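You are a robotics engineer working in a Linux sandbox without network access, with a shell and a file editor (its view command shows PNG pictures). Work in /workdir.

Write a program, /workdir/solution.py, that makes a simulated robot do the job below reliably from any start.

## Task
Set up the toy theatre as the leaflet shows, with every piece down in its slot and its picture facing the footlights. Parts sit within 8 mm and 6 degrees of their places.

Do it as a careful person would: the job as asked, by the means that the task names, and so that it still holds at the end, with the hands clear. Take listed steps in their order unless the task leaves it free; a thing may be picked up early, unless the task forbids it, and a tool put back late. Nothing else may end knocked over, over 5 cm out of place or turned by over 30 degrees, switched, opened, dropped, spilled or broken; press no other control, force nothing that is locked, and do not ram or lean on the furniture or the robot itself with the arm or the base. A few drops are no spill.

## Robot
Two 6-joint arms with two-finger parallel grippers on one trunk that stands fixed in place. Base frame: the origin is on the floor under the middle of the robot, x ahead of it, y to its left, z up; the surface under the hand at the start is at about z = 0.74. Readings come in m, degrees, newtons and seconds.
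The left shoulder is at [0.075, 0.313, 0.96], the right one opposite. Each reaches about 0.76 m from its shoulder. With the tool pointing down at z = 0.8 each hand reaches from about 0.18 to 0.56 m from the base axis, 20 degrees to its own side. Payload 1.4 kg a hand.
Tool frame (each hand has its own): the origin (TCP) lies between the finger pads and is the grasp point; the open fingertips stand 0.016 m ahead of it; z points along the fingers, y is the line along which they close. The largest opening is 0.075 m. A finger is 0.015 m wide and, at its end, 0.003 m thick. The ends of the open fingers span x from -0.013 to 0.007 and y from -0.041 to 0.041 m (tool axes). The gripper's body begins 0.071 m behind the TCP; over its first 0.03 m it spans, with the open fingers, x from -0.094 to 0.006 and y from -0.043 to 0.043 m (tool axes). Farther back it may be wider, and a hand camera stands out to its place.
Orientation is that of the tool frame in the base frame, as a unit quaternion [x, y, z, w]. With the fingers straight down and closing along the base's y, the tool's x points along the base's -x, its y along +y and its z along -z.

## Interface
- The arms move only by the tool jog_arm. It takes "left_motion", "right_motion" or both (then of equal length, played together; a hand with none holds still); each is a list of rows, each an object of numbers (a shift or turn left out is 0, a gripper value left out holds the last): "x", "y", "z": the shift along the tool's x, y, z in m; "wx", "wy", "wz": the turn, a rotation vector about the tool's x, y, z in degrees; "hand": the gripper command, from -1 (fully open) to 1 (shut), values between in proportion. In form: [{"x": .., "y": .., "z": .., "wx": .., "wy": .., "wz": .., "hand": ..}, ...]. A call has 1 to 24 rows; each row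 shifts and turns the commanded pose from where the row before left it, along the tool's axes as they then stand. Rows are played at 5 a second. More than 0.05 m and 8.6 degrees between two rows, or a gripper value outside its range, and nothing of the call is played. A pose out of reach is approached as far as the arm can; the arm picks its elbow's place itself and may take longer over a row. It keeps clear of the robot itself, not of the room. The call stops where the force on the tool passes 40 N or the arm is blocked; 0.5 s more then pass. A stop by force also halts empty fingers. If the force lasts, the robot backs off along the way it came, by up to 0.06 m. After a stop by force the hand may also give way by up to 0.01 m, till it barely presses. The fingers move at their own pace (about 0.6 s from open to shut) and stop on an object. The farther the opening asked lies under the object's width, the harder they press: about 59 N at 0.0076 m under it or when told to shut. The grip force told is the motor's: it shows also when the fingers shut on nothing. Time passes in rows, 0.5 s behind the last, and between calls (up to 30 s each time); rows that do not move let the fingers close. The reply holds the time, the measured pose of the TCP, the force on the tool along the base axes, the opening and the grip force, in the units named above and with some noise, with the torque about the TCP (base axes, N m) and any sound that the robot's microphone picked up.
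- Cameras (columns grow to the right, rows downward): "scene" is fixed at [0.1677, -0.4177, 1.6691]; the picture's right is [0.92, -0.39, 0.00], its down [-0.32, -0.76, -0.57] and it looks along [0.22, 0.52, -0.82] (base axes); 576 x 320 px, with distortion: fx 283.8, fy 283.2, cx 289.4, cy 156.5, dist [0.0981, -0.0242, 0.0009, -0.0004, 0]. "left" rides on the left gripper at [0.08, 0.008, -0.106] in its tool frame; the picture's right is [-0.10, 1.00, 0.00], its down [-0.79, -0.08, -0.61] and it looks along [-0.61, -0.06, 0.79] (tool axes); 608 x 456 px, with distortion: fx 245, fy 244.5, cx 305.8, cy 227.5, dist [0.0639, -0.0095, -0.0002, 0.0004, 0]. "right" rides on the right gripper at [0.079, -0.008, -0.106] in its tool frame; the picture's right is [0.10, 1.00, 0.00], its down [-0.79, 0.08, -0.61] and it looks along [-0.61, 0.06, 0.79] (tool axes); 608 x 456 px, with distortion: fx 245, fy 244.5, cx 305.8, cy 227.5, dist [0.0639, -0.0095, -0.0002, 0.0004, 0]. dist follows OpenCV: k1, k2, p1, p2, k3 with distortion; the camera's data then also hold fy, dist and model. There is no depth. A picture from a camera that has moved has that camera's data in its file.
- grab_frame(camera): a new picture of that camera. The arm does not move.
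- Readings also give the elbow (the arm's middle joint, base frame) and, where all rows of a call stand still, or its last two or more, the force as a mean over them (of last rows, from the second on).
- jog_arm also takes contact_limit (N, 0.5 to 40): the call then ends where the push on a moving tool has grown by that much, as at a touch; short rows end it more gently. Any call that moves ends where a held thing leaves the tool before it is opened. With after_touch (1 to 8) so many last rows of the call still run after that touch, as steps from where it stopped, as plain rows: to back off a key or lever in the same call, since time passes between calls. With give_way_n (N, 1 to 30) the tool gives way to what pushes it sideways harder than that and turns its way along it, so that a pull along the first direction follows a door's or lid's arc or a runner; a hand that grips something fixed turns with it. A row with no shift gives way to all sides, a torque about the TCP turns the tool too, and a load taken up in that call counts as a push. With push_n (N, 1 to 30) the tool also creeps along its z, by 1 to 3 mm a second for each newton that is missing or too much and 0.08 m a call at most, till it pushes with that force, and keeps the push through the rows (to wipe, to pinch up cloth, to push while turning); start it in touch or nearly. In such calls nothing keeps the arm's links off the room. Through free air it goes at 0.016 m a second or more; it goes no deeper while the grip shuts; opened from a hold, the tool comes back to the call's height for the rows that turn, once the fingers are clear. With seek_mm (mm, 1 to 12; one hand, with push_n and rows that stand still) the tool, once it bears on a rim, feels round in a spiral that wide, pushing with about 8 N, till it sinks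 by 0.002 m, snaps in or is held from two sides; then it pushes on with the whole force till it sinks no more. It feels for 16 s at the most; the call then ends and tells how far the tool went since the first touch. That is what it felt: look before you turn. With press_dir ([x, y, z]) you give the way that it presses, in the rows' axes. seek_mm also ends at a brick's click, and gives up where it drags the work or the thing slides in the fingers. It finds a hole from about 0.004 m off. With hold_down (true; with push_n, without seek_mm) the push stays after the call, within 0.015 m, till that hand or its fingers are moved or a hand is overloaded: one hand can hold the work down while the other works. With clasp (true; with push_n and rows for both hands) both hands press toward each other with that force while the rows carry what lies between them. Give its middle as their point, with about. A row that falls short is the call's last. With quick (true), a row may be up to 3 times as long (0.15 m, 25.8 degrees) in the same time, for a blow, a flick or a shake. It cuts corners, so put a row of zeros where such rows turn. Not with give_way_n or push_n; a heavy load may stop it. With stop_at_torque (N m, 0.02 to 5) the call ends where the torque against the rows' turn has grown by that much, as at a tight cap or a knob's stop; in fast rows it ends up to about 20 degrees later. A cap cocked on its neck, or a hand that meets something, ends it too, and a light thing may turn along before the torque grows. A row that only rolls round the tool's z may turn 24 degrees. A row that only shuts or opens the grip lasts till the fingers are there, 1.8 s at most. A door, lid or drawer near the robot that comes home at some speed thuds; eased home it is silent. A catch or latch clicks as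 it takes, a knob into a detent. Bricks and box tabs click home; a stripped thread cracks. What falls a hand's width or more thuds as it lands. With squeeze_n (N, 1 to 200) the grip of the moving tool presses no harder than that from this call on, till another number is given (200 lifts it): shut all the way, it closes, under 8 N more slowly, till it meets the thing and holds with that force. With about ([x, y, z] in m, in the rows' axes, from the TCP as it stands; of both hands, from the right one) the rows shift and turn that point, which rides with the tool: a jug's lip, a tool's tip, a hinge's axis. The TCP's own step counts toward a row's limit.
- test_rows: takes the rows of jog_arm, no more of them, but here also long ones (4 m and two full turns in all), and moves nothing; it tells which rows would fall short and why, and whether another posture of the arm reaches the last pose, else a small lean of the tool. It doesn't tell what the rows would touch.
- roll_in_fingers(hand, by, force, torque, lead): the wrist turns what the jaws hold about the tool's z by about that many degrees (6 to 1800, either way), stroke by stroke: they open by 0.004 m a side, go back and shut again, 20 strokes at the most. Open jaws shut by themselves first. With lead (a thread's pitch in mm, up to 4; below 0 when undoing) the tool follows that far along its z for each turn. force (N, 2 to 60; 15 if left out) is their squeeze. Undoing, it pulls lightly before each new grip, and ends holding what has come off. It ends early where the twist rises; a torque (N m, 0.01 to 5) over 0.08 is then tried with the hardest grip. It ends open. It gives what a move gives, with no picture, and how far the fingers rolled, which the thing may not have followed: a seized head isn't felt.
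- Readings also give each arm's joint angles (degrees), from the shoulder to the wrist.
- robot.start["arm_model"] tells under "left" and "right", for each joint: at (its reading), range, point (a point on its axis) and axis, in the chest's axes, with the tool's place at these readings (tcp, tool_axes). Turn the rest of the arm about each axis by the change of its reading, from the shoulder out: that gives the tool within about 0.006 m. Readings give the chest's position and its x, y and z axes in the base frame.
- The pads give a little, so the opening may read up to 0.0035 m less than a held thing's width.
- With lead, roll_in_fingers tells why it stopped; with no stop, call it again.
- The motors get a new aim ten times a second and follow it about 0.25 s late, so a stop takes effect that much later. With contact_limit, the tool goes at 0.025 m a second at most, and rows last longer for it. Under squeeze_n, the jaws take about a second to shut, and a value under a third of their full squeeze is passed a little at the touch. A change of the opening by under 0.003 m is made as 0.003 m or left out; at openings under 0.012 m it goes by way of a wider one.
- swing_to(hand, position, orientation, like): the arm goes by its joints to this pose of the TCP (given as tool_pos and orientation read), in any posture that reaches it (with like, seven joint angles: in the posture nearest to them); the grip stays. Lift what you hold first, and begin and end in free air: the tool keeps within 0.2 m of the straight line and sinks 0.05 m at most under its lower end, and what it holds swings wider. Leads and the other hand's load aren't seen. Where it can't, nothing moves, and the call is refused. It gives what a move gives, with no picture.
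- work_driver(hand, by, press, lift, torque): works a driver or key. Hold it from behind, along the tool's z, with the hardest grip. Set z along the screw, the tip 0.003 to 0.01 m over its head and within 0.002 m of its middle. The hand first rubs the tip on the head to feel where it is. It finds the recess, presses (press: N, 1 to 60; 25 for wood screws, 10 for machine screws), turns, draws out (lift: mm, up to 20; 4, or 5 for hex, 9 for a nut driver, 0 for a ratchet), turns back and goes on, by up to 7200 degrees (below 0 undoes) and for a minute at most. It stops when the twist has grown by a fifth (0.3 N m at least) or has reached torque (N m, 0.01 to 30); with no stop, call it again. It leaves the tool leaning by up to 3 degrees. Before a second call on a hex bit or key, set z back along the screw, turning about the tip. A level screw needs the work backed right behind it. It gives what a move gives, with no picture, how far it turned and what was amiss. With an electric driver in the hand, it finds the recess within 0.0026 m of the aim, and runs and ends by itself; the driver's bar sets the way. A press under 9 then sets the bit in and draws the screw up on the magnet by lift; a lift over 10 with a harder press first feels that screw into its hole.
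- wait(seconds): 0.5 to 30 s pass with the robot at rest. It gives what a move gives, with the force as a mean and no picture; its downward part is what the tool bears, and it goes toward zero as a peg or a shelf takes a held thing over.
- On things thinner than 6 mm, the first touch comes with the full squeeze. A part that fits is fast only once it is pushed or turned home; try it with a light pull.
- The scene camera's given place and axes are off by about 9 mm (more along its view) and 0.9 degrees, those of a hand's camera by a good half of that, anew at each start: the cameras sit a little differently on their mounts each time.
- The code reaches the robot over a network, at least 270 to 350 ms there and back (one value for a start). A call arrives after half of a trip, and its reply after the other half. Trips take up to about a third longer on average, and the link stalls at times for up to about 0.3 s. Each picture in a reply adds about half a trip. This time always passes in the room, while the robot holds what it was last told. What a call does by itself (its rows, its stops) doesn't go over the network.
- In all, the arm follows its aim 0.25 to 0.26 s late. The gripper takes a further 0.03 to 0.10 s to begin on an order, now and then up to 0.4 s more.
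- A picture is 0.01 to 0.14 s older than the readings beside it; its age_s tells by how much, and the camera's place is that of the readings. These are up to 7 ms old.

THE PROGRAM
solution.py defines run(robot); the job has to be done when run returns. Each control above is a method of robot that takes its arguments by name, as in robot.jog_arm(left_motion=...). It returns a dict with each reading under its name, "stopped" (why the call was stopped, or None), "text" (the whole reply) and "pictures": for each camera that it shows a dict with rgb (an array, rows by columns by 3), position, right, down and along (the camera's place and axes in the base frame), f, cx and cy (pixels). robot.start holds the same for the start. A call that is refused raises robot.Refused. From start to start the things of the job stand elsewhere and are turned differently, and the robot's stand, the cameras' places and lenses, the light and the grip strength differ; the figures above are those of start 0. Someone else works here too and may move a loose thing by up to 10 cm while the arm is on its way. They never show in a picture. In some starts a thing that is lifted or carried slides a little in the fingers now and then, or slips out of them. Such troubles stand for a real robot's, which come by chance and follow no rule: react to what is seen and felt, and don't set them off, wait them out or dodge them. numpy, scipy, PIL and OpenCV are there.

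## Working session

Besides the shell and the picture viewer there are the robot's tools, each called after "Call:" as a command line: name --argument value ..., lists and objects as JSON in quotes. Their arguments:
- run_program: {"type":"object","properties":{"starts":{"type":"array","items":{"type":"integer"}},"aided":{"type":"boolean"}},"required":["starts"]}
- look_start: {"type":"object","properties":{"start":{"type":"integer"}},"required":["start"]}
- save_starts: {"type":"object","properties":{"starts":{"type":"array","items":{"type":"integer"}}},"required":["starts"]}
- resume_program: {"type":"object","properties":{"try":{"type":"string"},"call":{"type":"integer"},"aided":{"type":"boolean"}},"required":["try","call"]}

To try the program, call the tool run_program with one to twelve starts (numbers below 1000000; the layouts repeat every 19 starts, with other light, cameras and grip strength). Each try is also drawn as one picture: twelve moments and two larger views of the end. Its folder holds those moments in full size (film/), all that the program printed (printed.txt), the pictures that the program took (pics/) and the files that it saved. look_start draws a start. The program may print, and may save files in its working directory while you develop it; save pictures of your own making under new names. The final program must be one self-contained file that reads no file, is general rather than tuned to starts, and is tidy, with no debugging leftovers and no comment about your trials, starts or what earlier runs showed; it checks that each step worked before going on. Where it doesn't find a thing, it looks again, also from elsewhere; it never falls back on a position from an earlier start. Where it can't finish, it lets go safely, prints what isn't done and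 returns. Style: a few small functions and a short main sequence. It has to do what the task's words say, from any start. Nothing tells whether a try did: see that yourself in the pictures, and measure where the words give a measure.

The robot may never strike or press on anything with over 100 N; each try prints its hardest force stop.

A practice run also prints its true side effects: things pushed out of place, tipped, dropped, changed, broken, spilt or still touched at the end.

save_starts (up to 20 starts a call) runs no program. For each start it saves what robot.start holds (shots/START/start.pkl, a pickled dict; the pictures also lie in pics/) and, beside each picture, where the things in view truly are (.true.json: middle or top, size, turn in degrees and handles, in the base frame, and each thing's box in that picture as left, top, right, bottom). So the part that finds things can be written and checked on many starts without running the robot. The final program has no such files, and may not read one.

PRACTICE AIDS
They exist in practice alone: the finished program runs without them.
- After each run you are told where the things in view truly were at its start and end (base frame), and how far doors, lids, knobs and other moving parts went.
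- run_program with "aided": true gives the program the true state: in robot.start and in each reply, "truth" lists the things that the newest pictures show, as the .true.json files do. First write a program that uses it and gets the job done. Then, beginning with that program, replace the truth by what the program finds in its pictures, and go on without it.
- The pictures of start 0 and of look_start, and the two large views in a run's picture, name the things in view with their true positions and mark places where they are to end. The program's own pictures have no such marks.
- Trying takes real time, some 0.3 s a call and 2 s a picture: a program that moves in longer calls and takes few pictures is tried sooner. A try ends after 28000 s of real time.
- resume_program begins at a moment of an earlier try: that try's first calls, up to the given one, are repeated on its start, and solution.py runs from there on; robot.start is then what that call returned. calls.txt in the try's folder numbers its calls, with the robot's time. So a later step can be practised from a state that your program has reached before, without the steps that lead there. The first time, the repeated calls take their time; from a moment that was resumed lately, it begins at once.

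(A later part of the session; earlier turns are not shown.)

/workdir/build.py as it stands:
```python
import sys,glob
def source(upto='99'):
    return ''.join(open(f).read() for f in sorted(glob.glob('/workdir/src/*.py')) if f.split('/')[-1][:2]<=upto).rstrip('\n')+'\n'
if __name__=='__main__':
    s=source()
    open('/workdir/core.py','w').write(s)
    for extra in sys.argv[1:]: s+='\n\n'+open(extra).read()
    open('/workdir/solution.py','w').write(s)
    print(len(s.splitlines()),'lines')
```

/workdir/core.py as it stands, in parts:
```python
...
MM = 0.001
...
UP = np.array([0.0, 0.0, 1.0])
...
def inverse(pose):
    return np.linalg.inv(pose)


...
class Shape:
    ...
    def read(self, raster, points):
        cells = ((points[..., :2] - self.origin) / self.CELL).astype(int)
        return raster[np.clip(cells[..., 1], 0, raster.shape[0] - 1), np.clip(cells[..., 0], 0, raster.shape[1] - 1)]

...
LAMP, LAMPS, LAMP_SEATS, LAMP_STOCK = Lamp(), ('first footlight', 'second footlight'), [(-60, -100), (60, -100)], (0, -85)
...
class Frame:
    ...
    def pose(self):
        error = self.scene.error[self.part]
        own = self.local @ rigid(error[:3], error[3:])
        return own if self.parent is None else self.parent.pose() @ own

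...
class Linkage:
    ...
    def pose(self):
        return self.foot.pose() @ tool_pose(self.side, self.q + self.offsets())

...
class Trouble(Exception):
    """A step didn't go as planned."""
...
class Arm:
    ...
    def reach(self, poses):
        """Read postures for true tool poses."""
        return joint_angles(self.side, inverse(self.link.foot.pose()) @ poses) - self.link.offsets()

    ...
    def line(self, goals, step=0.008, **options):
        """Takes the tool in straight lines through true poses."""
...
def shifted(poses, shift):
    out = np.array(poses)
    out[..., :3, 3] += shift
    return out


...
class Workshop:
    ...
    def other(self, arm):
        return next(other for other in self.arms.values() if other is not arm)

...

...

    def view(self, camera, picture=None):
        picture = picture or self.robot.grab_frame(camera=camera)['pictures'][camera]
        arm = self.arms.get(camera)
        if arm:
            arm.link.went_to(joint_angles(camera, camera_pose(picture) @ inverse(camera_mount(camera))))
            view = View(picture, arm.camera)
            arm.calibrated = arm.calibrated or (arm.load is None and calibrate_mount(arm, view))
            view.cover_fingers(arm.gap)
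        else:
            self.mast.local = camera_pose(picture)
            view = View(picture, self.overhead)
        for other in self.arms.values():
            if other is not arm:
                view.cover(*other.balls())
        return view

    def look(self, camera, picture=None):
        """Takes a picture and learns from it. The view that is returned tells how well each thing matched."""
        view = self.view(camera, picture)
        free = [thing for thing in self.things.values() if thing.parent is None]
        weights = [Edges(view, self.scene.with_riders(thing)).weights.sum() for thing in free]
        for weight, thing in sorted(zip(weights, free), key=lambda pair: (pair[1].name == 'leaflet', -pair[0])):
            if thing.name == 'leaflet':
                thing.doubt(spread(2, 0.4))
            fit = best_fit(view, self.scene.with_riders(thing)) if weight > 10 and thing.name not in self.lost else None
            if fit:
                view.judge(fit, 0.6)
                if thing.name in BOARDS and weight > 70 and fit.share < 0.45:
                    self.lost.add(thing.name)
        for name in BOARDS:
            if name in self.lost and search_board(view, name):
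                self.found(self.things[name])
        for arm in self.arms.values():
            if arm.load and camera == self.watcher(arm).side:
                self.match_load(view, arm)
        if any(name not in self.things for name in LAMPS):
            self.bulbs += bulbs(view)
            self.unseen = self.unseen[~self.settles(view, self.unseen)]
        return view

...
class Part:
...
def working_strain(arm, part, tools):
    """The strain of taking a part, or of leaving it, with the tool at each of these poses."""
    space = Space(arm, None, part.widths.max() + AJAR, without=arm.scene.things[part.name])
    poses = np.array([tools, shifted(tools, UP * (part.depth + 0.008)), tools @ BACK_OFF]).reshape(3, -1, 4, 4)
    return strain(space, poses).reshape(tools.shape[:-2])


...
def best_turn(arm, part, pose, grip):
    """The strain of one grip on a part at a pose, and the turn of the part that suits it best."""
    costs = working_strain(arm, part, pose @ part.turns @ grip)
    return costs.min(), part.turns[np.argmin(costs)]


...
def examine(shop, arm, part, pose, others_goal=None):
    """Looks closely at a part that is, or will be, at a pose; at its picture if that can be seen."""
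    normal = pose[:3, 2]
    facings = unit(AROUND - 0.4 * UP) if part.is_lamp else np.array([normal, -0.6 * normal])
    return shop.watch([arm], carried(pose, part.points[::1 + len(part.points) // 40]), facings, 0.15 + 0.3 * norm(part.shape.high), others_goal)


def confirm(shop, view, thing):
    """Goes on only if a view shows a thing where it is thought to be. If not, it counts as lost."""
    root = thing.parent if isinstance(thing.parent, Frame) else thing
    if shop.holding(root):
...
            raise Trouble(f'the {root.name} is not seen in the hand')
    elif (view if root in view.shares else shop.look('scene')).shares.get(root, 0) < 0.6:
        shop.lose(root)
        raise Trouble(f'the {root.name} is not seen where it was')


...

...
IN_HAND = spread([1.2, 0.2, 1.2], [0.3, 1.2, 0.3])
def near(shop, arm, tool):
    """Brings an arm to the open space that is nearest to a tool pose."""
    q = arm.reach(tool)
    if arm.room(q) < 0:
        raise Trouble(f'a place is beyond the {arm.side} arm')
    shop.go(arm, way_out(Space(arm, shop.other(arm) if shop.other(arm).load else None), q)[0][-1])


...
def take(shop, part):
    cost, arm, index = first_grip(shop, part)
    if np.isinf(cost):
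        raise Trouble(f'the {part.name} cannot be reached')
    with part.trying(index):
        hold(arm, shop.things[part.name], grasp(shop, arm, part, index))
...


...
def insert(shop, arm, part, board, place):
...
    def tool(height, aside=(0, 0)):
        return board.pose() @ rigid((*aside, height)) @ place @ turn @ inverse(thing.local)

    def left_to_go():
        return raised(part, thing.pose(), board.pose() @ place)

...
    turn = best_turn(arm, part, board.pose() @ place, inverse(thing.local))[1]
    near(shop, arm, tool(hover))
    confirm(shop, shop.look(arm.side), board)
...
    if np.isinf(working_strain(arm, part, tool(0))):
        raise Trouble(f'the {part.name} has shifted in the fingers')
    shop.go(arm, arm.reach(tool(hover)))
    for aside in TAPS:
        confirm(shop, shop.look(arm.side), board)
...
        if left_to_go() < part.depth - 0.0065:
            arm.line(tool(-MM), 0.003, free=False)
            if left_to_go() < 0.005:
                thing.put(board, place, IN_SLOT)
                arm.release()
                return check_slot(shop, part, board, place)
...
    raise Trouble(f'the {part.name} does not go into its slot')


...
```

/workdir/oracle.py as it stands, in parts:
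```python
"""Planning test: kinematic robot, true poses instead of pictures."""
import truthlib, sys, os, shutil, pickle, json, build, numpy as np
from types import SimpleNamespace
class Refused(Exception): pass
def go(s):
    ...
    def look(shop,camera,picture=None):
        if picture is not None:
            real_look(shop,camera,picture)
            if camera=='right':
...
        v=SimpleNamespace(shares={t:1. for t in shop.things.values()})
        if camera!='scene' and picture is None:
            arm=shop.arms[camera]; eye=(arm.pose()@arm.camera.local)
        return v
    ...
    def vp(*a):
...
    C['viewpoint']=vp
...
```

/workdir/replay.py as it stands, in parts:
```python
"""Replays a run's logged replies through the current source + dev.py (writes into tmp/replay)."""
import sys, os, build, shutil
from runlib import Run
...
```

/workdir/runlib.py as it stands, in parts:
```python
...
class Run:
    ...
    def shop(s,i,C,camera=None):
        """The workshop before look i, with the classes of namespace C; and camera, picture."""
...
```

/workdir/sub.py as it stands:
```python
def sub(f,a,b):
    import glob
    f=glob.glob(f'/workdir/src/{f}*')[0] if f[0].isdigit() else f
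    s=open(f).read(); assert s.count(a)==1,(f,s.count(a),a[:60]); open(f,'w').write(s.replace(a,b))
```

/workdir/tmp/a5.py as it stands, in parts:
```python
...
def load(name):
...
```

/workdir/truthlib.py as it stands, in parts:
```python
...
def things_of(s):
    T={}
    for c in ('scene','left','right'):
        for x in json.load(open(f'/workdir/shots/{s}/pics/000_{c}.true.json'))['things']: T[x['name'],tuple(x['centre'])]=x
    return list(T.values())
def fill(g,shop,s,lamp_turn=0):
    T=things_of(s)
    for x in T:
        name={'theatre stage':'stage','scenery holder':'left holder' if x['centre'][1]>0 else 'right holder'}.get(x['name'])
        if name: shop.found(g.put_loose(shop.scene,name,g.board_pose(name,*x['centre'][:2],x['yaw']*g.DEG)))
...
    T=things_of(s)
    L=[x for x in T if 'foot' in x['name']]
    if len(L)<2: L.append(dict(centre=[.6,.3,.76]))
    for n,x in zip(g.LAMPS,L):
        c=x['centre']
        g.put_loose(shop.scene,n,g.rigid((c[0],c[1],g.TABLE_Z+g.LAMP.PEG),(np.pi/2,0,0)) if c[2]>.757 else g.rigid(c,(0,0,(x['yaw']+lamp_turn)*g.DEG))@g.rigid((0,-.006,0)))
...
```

View /workdir/runs/012_start0/film.png

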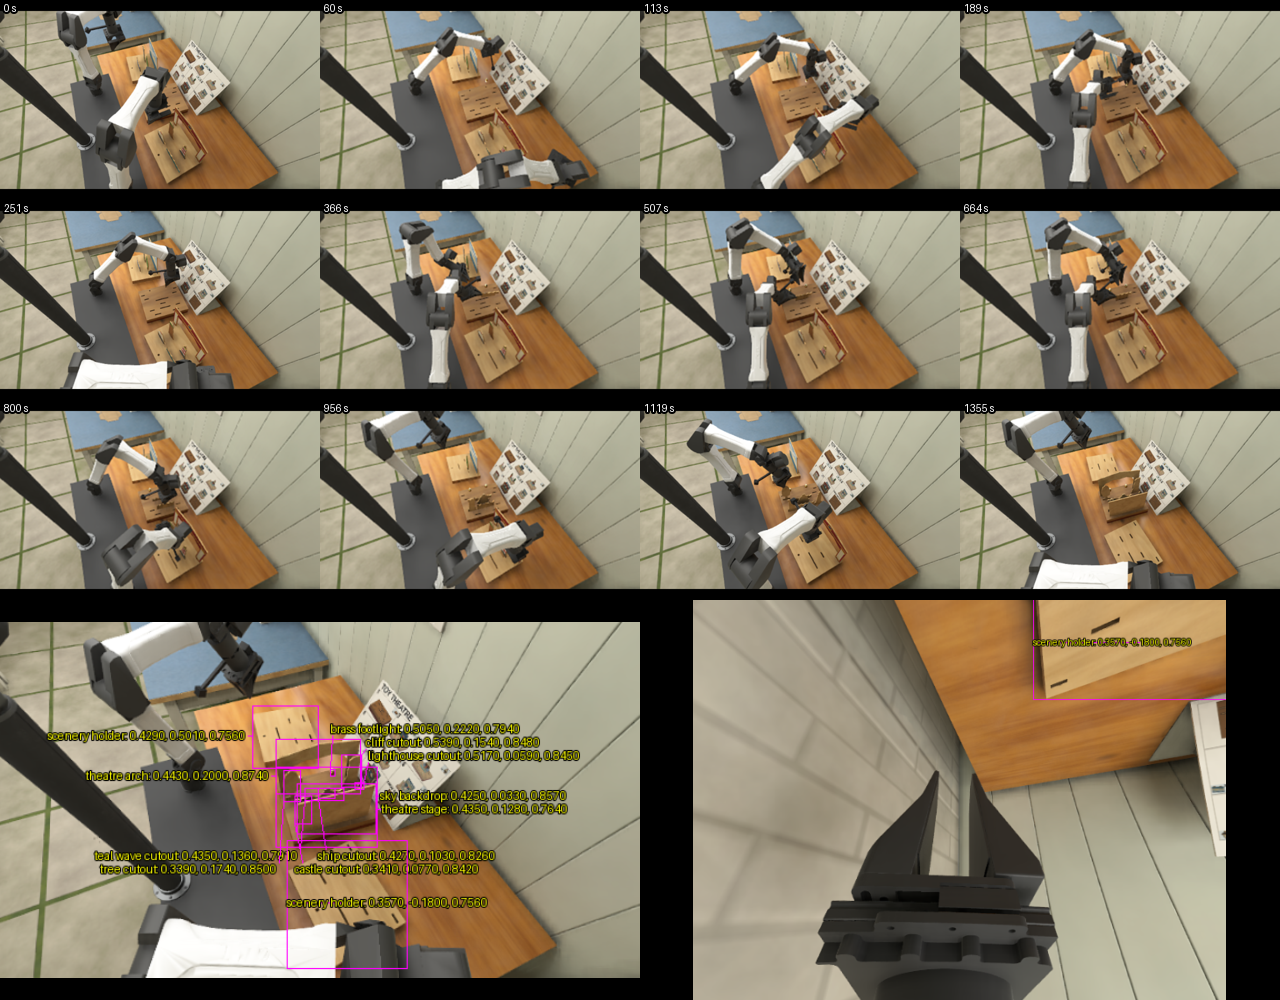

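```bash
cd /workdir && cat > tmp/e1.py <<'EOF'
import sys; sys.path.insert(0,'/workdir')
from sub import sub
sub('90', "TAPS = np.array([(0, 0), (0, 0), (0, 1.5), (0, -1.5), (1.5, 0), (-1.5, 0), (0, 3), (0, -3)]) * MM",
 "TAPS = [np.sqrt(max(n - 1, 0)) * MM * np.array([np.sin(2.4 * n), np.cos(2.4 * n)]) for n in range(12)]")
sub('90', "        arm.line(shifted(arm.pose(), UP * (part.depth + 0.008)), 0.004, free=False)", "        arm.line(shifted(arm.pose(), UP * (part.depth + 0.008)), 0.004)")
sub('90', '''    """Lowers a held part into a slot, lightly, while the other hand watches. Where it meets the rim, it is lifted and tried again."""''',
 '''    """Lowers a held part lightly into a slot. Where it meets the rim, it is lifted and tried again, each time a little farther aside."""''')
sub('90', '''    thing, other, hover = arm.load, shop.other(arm), part.depth + 0.008
    turn = best_turn(arm, part, board.pose() @ place, inverse(thing.local))[1]
    near(shop, arm, tool(hover))
    confirm(shop, shop.look(arm.side), board)
    confirm(shop, examine(shop, other, part, tool(part.depth) @ thing.local, arm.reach(tool(part.depth))), thing)
    if np.isinf(working_strain(arm, part, tool(0))):
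        raise Trouble(f'the {part.name} has shifted in the fingers')
    shop.go(arm, arm.reach(tool(hover)))
    for aside in TAPS:
        shop.look(other.side)
        confirm(shop, shop.look(arm.side), board)
        arm.line([tool(part.depth + 0.004, aside), tool(part.depth - 0.01, aside)], 0.003, free=False)
        shop.look(other.side)
        if left_to_go() < part.depth - 0.0065:
''', '''    thing, watcher, hover = arm.load, shop.watcher(arm), part.depth + 0.012
    turn = best_turn(arm, part, board.pose() @ place, inverse(thing.local))[1]
    near(shop, arm, tool(hover))
    confirm(shop, shop.look(arm.side), board)
    if watcher is not arm:
        confirm(shop, examine(shop, watcher, part, tool(part.depth) @ thing.local, arm.reach(tool(part.depth))), thing)
    if np.isinf(working_strain(arm, part, tool(0))):
        raise Trouble(f'the {part.name} has shifted in the fingers')
    shop.go(arm, arm.reach(tool(hover)))
    for aside in TAPS:
        confirm(shop, shop.look(arm.side), board)
        arm.line(tool(part.depth + 0.005, aside), 0.003)
        shop.look(watcher.side)
        arm.line([tool(part.depth + 0.002, aside), tool(part.depth - 0.01, aside)], 0.003, free=False)
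        shop.look(watcher.side)
        if left_to_go() < part.depth - 0.0065:
''')
sub('90', "        arm.line(shifted(arm.pose(), UP * (hover - left_to_go())), 0.004, free=False)", "        arm.line(shifted(arm.pose(), UP * (hover - left_to_go())), 0.004)")
sub('70', '''    def view(self, camera, picture=None):''', '''    def watcher(self, arm):
        """The arm whose camera measures this arm's load: a cutout is seen edge on from the hand that holds it."""
        return arm if arm.load.shape is LAMP else self.other(arm)

    def view(self, camera, picture=None):''')
sub('70', "camera == (arm if arm.load.shape is LAMP else self.other(arm)).side:", "camera == self.watcher(arm).side:")
sub('85', "if view.shares.get(root, 1) < 0.6:", "if view.shares.get(root, 1) < 0.55:")
EOF
python3 tmp/e1.py && python3 - <<'EOF'
import re
s=open('/workdir/oracle.py').read()
a=s.index("                L=[x for x in things.values() if 'foot'"); b=s.index("        v=SimpleNamespace(shares")
s=s[:a]+"                import truthlib; truthlib.lamps(g,shop,s)\n"+s[b:]
s=s.replace("q,seen=_vp(*a); C['say'](f'  viewpoint {a[0].arm.side} worth {seen.mean():.2f} seen {(seen>0).mean():.2f}'); return q,seen","w,q=_vp(*a); C['say'](f'  viewpoint {a[0].arm.side} worth {w:.2f} . .'); return w,q")
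s=s.replace("import sys, os,","import truthlib, sys, os,").replace("import truthlib; truthlib","truthlib")
open('/workdir/oracle.py','w').write(s)
s=open('/workdir/truthlib.py').read()
s=s.replace("    L=[x for x in T if 'foot' in x['name']]","    lamps(g,shop,s,lamp_turn)\ndef lamps(g,shop,s,lamp_turn=0):\n    T=things_of(s)\n    L=[x for x in T if 'foot' in x['name']]")
open('/workdir/truthlib.py','w').write(s)
EOF
python3 build.py && time timeout 550 python3 oracle.py 2 4
```

```text
1937 lines
== 2: SLIDE right holder [ 422. -377. 772.] right teal wave 97 | HAND_OVER right sky 455 | REST left castle stage [-100. -36. 0.]
   views 0.58 0.58 0.62 0.73 0.71 0.57 0.81 0.84 0.43 0.33 0.41
   [228] The theatre is set up.
   calls 229 robot 629 real 79 cpu 77
== 4: SLIDE right holder [ 429. -305. 772.] right ship 317 | HAND_OVER left sky 113 | REST right teal wave stage [ 0. -8. 0.] | REST left castle stage [-100. -36. 0.] | REST right lighthouse right holder [-71. -30. 0.]
   views 0.31 0.63 0.67 0.62 0.86 0.81 0.61 0.76 0.73 0.80 0.34 0.33 0.41
   [261] The theatre is set up.
   calls 262 robot 715 real 96 cpu 97
real	1m36.706s
user	2m53.298s
sys	0m1.145s
```

```bash
cd /workdir && python3 build.py dev.py
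```

```text
2036 lines
```

Call:
run_program --starts '[21,23]'

```text
start 21: the program ran to its end; ended at 890 s after 386 calls; force stops 0; side effects: none; picture: runs/013_start21/film.png
truly, at the start (base frame, m): theatre stage middle [0.447, -0.047, 0.764], turned -92.0 degrees; blue wave cutout middle [0.423, 0.28, 0.786], turned -86.0 degrees; ship cutout middle [0.449, -0.307, 0.81], turned -108.0 degrees; teal wave cutout middle [0.409, -0.429, 0.775], turned -108.0 degrees; lighthouse cutout middle [0.466, -0.448, 0.829], turned -108.0 degrees; castle cutout middle [0.479, 0.345, 0.826], turned -86.0 degrees; tree cutout middle [0.487, 0.225, 0.834], turned -86.0 degrees; cliff cutout middle [0.503, -0.334, 0.832], turned -108.0 degrees; sky backdrop middle [0.543, 0.289, 0.841], turned -86.0 degrees; theatre arch middle [0.541, -0.41, 0.858], turned -108.0 degrees; brass footlight middle [0.597, 0.07, 0.76], turned 112.0 degrees; brass footlight middle [0.262, -0.196, 0.76], turned 4.0 degrees; scenery holder middle [0.453, 0.283, 0.756], turned -86.0 degrees; scenery holder middle [0.456, -0.382, 0.756], turned -108.0 degrees
truly, at the end (base frame, m): theatre stage middle [0.447, -0.047, 0.764], turned -92.0 degrees; blue wave cutout middle [0.507, -0.05, 0.802], turned -92.0 degrees; ship cutout middle [0.473, -0.053, 0.826], turned -92.0 degrees; teal wave cutout middle [0.439, -0.047, 0.791], turned -92.0 degrees; lighthouse cutout middle [0.51, 0.038, 0.845], turned -92.0 degrees; castle cutout middle [0.503, -0.137, 0.842], turned -93.0 degrees; tree cutout middle [0.407, -0.146, 0.85], turned -92.0 degrees; cliff cutout middle [0.415, 0.054, 0.848], turned -92.0 degrees; sky backdrop middle [0.543, -0.051, 0.857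], turned -92.0 degrees; theatre arch middle [0.377, -0.044, 0.874], turned -92.0 degrees; brass footlight middle [0.349, 0.017, 0.794], turned 125.0 degrees; brass footlight middle [0.345, -0.103, 0.794], turned 94.0 degrees; scenery holder middle [0.423, -0.379, 0.756], turned -96.0 degrees; scenery holder middle [0.454, 0.267, 0.756], turned -89.0 degrees
[386] The theatre is set up.
calls 387 robot 890 real 1074 cpu 150

start 23: the program ran to its end; ended at 177 s after 52 calls; force stops 0; side effects: none; picture: runs/013_start23/film.png
truly, at the start (base frame, m): theatre stage middle [0.408, 0.058, 0.764], turned -94.0 degrees; blue wave cutout middle [0.324, 0.411, 0.786], turned -106.0 degrees; ship cutout middle [0.414, -0.223, 0.81], turned -74.0 degrees; teal wave cutout middle [0.45, -0.347, 0.775], turned -74.0 degrees; lighthouse cutout middle [0.508, -0.331, 0.829], turned -74.0 degrees; castle cutout middle [0.399, 0.452, 0.826], turned -106.0 degrees; tree cutout middle [0.366, 0.336, 0.834], turned -106.0 degrees; cliff cutout middle [0.475, -0.215, 0.832], turned -74.0 degrees; sky backdrop middle [0.44, 0.378, 0.841], turned -106.0 degrees; theatre arch middle [0.549, -0.256, 0.858], turned -74.0 degrees; brass footlight middle [0.563, 0.364, 0.76], turned -67.0 degrees; brass footlight middle [0.267, -0.262, 0.76], turned 16.0 degrees; scenery holder middle [0.463, -0.281, 0.756], turned -74.0 degrees; scenery holder middle [0.353, 0.402, 0.756], turned -106.0 degrees
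truly, at the end (base frame, m): theatre stage middle [0.408, 0.058, 0.764], turned -94.0 degrees; blue wave cutout middle [0.324, 0.411, 0.786], turned -106.0 degrees; ship cutout middle [0.414, -0.223, 0.81], turned -74.0 degrees; teal wave cutout middle [0.45, -0.347, 0.775], turned -74.0 degrees; lighthouse cutout middle [0.508, -0.331, 0.829], turned -74.0 degrees; castle cutout middle [0.399, 0.452, 0.826], turned -106.0 degrees; tree cutout middle [0.366, 0.336, 0.834], turned -106.0 degrees; cliff cutout middle [0.475, -0.215, 0.832], turned -74.0 degrees; sky backdrop middle [0.44, 0.378, 0.841], turned -106.0 degrees; theatre arch middle [0.549, -0.256, 0.858], turned -74.0 degrees; brass footlight middle [0.309, -0.271, 0.749], turned -27.0 degrees; scenery holder middle [0.353, 0.402, 0.756], turned -106.0 degrees; scenery holder middle [0.463, -0.281, 0.756], turned -74.0 degrees
[27] first footlight: the right arm was stopped: stopped in row 9 (right hand): the held thing left the tool; the commanded pose is now the measured one
[50] first footlight: the first footlight cannot be reached
[50] first footlight: the first footlight cannot be reached
[50] first footlight: the first footlight cannot be reached
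[50] first footlight: the first footlight cannot be reached
[50] first footlight: the first footlight cannot be reached
[50] first footlight: the first footlight cannot be reached
[50] first footlight: the first footlight cannot be reached
[50] first footlight: the first footlight cannot be reached
[50] first footlight: the first footlight cannot be reached
[50] first footlight: the first footlight cannot be reached
[50] first footlight: the first footlight cannot be reached
[50] first footlight: the first footlight cannot be reached
[50] first footlight: the first footlight cannot be reached
[50] first footlight: the first footlight cannot be reached
[52] Not done: first footlight, second footlight, teal wave, blue wave, ship, castle, lighthouse, tree, cliff, sky, arch
calls 53 robot 177 real 218 cpu 113
```

```bash
cd /workdir && cut -c1-200 runs/013_start23/dev.txt | sed -n 10,75p; grep -v "look\|line\|raised" runs/013_start21/dev.txt | cut -c1-150
```

```text
[14 36s] FIND_LAMP  first footlight
[16 40s] look right right h:0.91 stage:0.90 leaflet:0.63 
[16 40s]   search_lamp  first footlight  -> True cpu 1.2
[16 40s] FIND_LAMP  second footlight
[18 47s] look left left ho:0.92 leaflet:0.93 
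[18 47s]   search_lamp  second footlight  -> True cpu 1.2
[18 47s]   first_grip  first footlight -> (3.79 right 12) cpu 0.4
[18 47s]   first_grip  second footlight -> (3.66 left 12) cpu 0.3
[18 47s]   first_grip  first footlight -> (3.59 right 12) cpu 0.4
[18 47s]   first_grip  second footlight -> (3.62 left 12) cpu 0.3
[18 47s]   first_grip  first footlight -> (3.59 right 12) cpu 0.4
[18 47s]   first_grip  second footlight -> (3.62 left 12) cpu 0.3
[18 47s] TAKE  first footlight
[18 47s]   first_grip  first footlight -> (3.59 right 12) cpu 0.4
[18 47s]   grip [ 0. 20.  0.] z [ 0. -1.  0.] y [0. 0. 1.]
[18 47s] GRASP  right first footlight 12
[21 55s] look right stage:0.97 first f:0.84 right h:0.80 leaflet:1.00 
[23 57s] look right stage:0.98 right h:1.00 first f:0.74 second :0.71 
[24 61s]   line right miss [-2.5 -1.2 -0.5] [ 0.2  0.6 -0.4] F [0.2, -0.8, 1.1]
[25 62s]   got [ -3.    0.5   0.6  -1.    0.1 170. ] gap 0.0164
[25 62s] HOLD right first footlight [-3. 19.  1.]
[26 64s]   line right miss [1.1 0.  1.6] [-0.  -0.4 -0. ] F [-0.6, -0.3, -2.8]
[26 64s] INSERT  right first footlight stage [  60. -100.    0.]
[27 67s] !! stopped in row 9 (right hand): the held thing left the tool; the commanded pose is now the measured one | 
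[27 67s] PRINT first footlight: the right arm was stopped: stopped in row 9 (right hand): the held thing left the tool; the commanded pose is now the measured one
[28 68s] FIND_LAMP  first footlight
[30 70s] look right right h:0.89 stage:0.97 leaflet:1.00 
[33 79s] look right right h:0.94 stage:0.84 left ho:0.68 second :0.36 leaflet:0.81 
[35 84s] look right right h:0.92 stage:0.77 left ho:0.92 leaflet:0.83 
[35 84s]   search_lamp  first footlight  -> False cpu 1.1
[35 84s]   search_lamp  first footlight  -> False cpu 1.1
[35 84s]   search_lamp  first footlight  -> False cpu 1.3
[35 84s]   search_lamp  first footlight  -> False cpu 1.0
[35 84s]   search_lamp  first footlight  -> False cpu 1.0
[35 84s]   search_lamp  first footlight  -> False cpu 1.0
[37 98s] look left left ho:0.87 
[39 104s] look right right h:0.92 stage:0.96 left ho:0.91 second :0.64 leaflet:0.90 
[41 112s] look right right h:0.98 stage:0.97 left ho:0.96 second :0.74 leaflet:0.78 
[43 120s] look right right h:0.90 stage:0.96 left ho:0.77 castle:0.56 leaflet:0.82 
[45 127s] look right right h:0.96 stage:1.00 leaflet:0.93 
[48 135s] look right right h:1.00 
[50 139s] look right right h:0.93 
[50 139s]   search_lamp  first footlight  -> True cpu 1.3
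[50 139s]   first_grip  first footlight -> (inf left 0) cpu 1.0
[50 139s]   first_grip  second footlight -> (3.66 left 12) cpu 0.3
[50 139s]   first_grip  first footlight -> (inf left 0) cpu 1.1
[50 139s]   first_grip  second footlight -> (3.62 left 12) cpu 0.3
[50 139s]   first_grip  first footlight -> (inf left 0) cpu 1.1
[50 139s]   first_grip  second footlight -> (3.62 left 12) cpu 0.3
[50 139s] TAKE  first footlight
[50 139s]   first_grip  first footlight -> (inf left 0) cpu 1.0
[50 139s] PRINT first footlight: the first footlight cannot be reached
[50 139s]   first_grip  first footlight -> (inf left 0) cpu 1.0
[50 139s]   first_grip  second footlight -> (3.66 left 12) cpu 0.3
[50 139s]   first_grip  first footlight -> (inf left 0) cpu 1.0
[50 139s]   first_grip  second footlight -> (3.62 left 12) cpu 0.3
[50 139s]   first_grip  first footlight -> (inf left 0) cpu 1.1
[50 139s]   first_grip  second footlight -> (3.62 left 12) cpu 0.3
[50 139s] TAKE  first footlight
[50 139s]   first_grip  first footlight -> (inf left 0) cpu 1.1
[50 139s] PRINT first footlight: the first footlight cannot be reached
[50 139s]   first_grip  first footlight -> (inf left 0) cpu 1.1
[50 139s]   first_grip  second footlight -> (3.66 left 12) cpu 0.3
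[50 139s]   first_grip  first footlight -> (inf left 0) cpu 1.1
[50 139s]   first_grip  second footlight -> (3.62 left 12) cpu 0.3
[50 139s]   first_grip  first footlight -> (inf left 0) cpu 1.0
[14 36s] FIND_LAMP  first footlight
[16 40s]   search_lamp  first footlight  -> True cpu 1.3
[16 40s] FIND_LAMP  second footlight
[18 49s]   search_lamp  second footlight  -> False cpu 1.1
[31 93s]   search_lamp  second footlight  -> True cpu 1.1
[31 93s]   first_grip  first footlight -> (3.6 right 12) cpu 0.4
[31 93s]   first_grip  second footlight -> (6.49 left 22) cpu 0.3
[31 93s]   first_grip  first footlight -> (3.54 right 12) cpu 0.4
[31 93s]   first_grip  second footlight -> (6.5 left 22) cpu 0.3
[31 93s]   first_grip  first footlight -> (3.54 right 12) cpu 0.4
[31 93s]   first_grip  second footlight -> (6.5 left 22) cpu 0.3
[31 93s] TAKE  first footlight
[31 93s]   first_grip  first footlight -> (3.54 right 12) cpu 0.4
[31 93s]   grip [ 0. 20.  0.] z [ 0. -1.  0.] y [0. 0. 1.]
[31 93s] GRASP  right first footlight 12
[38 111s]   got [ -2.8   1.6   1.7  -1.3   0.4 150. ] gap 0.0165
[38 111s] HOLD right first footlight [-3. 18.  2.]
[39 113s] INSERT  right first footlight stage [  60. -100.    0.]
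[50 131s] CHECK_SLOT  first footlight stage [  60. -100.    0.]
[53 136s] TAKE  second footlight
[53 136s]   first_grip  second footlight -> (6.5 left 22) cpu 0.3
[53 136s]   grip [ 6. 29.  0.] z [-0.5  -0.87  0.  ] y [0. 0. 1.]
[53 136s] GRASP  left second footlight 22
[60 152s]   got [  -9.5   -0.     3.   -90.4   -0.  -155.6] gap 0.012
[60 152s] HOLD left second footlight [-4. 32. -0.]
[61 154s] INSERT  left second footlight stage [ -60. -100.    0.]
[73 178s] CHECK_SLOT  second footlight stage [ -60. -100.    0.]
[76 182s]   better_place  right holder   -> ([ 417. -377.  772.] right ship 281) cpu 23.2
[76 182s] SLIDE  right holder [ 417. -377.  772.] right ship 281
[76 182s]   grip [-24.  34.   0.] z [ 0.17 -0.98  0.  ] y [0. 0. 1.]
[76 182s] GRASP  right ship 281
[83 220s]   got [2.3 0.  2.2 0.  0.5 0. ] gap 0.0045
[93 238s] TAKE  teal wave
[93 238s]   first_grip  teal wave -> (5.15 right 94) cpu 0.1
[93 238s]   grip [-4. 26.  0.] z [ 0. -1.  0.] y [0. 0. 1.]
[93 238s] GRASP  right teal wave 94
[100 252s]   got [0.7 0.  2.  0.  0.  0. ] gap 0.0045
[100 252s] HOLD right teal wave [-3. 24.  0.]
[101 255s] INSERT  right teal wave stage [ 0. -8.  0.]
[118 300s] CHECK_SLOT  teal wave stage [ 0. -8.  0.]
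[119 300s] TAKE  blue wave
[119 300s]   first_grip  blue wave -> (3.34 left 410) cpu 0.2
[119 300s]   grip [ 0. 34.  0.] z [ 0.64 -0.77  0.  ] y [-0. -0. -1.]
[119 300s] GRASP  left blue wave 410
[128 326s]   got [1.6 0.  1.7 0.  0.1 0. ] gap 0.004
[128 326s] HOLD left blue wave [-0. 32.  0.]
[129 329s] INSERT  left blue wave stage [ 0. 60.  0.]
[144 365s] CHECK_SLOT  blue wave stage [ 0. 60.  0.]
[145 365s] TAKE  ship
[145 365s]   first_grip  ship -> (1.93 right 138) cpu 0.2
[145 365s]   grip [ 0. 86.  0.] z [-0.5  -0.87  0.  ] y [0. 0. 1.]
[145 365s] GRASP  right ship 138
[152 382s]   got [0.1 0.  0.8 0.  0.1 0. ] gap 0.0043
[152 382s] HOLD right ship [-0. 85.  0.]
[153 384s] INSERT  right ship stage [ 5. 26.  0.]
[168 420s] CHECK_SLOT  ship stage [ 5. 26.  0.]
[169 420s] TAKE  castle
[169 420s]   first_grip  castle -> (10.3 left 341) cpu 1.0
[169 420s]   grip [  0. 114.   0.] z [ 0.34 -0.94  0.  ] y [-0. -0. -1.]
[169 420s] GRASP  left castle 341
[177 439s]   got [-1.   0.   1.7  0.  -0.1  0. ] gap 0.004
[177 439s] HOLD left castle [  2. 113.   0.]
[178 442s] INSERT  left castle stage [-100.  -36.    0.]
[194 478s] CHECK_SLOT  castle stage [-100.  -36.    0.]
[195 478s] TAKE  castle
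[195 478s]   first_grip  castle -> (2.1 right 224) cpu 0.1
[195 478s]   grip [  0. 114.   0.] z [-0.34 -0.94  0.  ] y [0. 0. 1.]
[195 478s] GRASP  right castle 224
[204 502s]   got [-0.8  0.   1.2  0.  -0.1  0. ] gap 0.004
[204 502s] HOLD right castle [ -1. 113.   0.]
[205 504s] INSERT  right castle stage [88. 60.  0.]
[219 533s] CHECK_SLOT  castle stage [88. 60.  0.]
[220 533s] TAKE  lighthouse
[220 533s]   first_grip  lighthouse -> (11.4 right 185) cpu 0.7
[220 533s]   grip [  4. 114.   0.] z [-0.17 -0.98  0.  ] y [0. 0. 1.]
[220 533s] GRASP  right lighthouse 185
[227 548s]   got [-0.3  0.  -1.2  0.  -0.1  0. ] gap 0.0043
[227 548s] HOLD right lighthouse [  4. 115.   0.]
[228 550s] INSERT  right lighthouse stage [100. -36.   0.]
[244 589s] CHECK_SLOT  lighthouse stage [100. -36.   0.]
[245 589s] TAKE  lighthouse
[245 589s]   first_grip  lighthouse -> (2.69 left 312) cpu 0.1
[245 589s]   grip [-4. 94.  0.] z [ 0.64 -0.77  0.  ] y [-0. -0. -1.]
[245 589s] GRASP  left lighthouse 312
[253 608s]   got [-3.1  0.   1.   0.  -0.4  0. ] gap 0.0045
[253 608s] HOLD left lighthouse [-1. 95.  0.]
[254 610s] INSERT  left lighthouse stage [-88.  60.   0.]
[268 638s] CHECK_SLOT  lighthouse stage [-88.  60.   0.]
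[269 638s] TAKE  tree
[269 638s]   first_grip  tree -> (2.03 left 442) cpu 0.1
[269 638s]   grip [  0. 130.   0.] z [ 0.77 -0.64  0.  ] y [-0. -0. -1.]
[269 638s] GRASP  left tree 442
[276 652s]   got [-2.4  0.   0.1  0.   0.1  0. ] gap 0.0043
[276 652s] HOLD left tree [  2. 132.   0.]
[277 655s] INSERT  left tree stage [100. -36.   0.]
[291 679s] CHECK_SLOT  tree stage [100. -36.   0.]
[292 679s] TAKE  cliff
[292 679s]   first_grip  cliff -> (2.55 right 211) cpu 0.1
[292 679s]   grip [  0. 126.   0.] z [-0.34 -0.94  0.  ] y [0. 0. 1.]
[292 679s] GRASP  right cliff 211
[300 700s]   got [-0.8  0.  -0.3  0.  -0.   0. ] gap 0.0043
[300 700s] HOLD right cliff [ -1. 127.   0.]
[301 702s] INSERT  right cliff stage [-100.  -36.    0.]
[317 740s] CHECK_SLOT  cliff stage [-100.  -36.    0.]
[318 740s] TAKE  sky
[318 740s]   first_grip  sky -> (15.5 right 26) cpu 4.2
[318 740s]   grip [104. 146.   0.] z [-0.98 -0.17  0.  ] y [0. 0. 1.]
[318 740s] GRASP  right sky 26
[326 762s]   got [-3.   0.  -0.1  0.   0.1  0. ] gap 0.0045
[326 762s] HOLD right sky [104. 149.   0.]
[327 764s] HAND_OVER  right sky 455
[331 776s]   grip [ -8. 150.   0.] z [ 0.94 -0.34  0.  ] y [-0. -0. -1.]
[331 776s] GRASP  left sky 455
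[338 792s]   got [-4.7  0.   0.7  0.  -0.3  0. ] gap 0.0045
[338 792s] HOLD left sky [ -6. 154.   0.]
[340 795s] INSERT  left sky stage [ 0. 96.  0.]
[353 821s] CHECK_SLOT  sky stage [ 0. 96.  0.]
[354 821s] TAKE  arch
[354 821s]   first_grip  arch -> (6.41 right 311) cpu 0.1
[354 821s]   grip [124. 154.   0.] z [ 0.17 -0.98  0.  ] y [0. 0. 1.]
[354 821s] GRASP  right arch 311
[361 835s]   got [ 1.3  0.  -4.1  0.   0.1  0. ] gap 0.0045
[361 835s] HOLD right arch [125. 158.   0.]
[362 837s] INSERT  right arch stage [  0. -72.   0.]
[383 879s] CHECK_SLOT  arch stage [  0. -72.   0.]
[384 879s] FINISH  
[386 890s] PRINT The theatre is set up.
```

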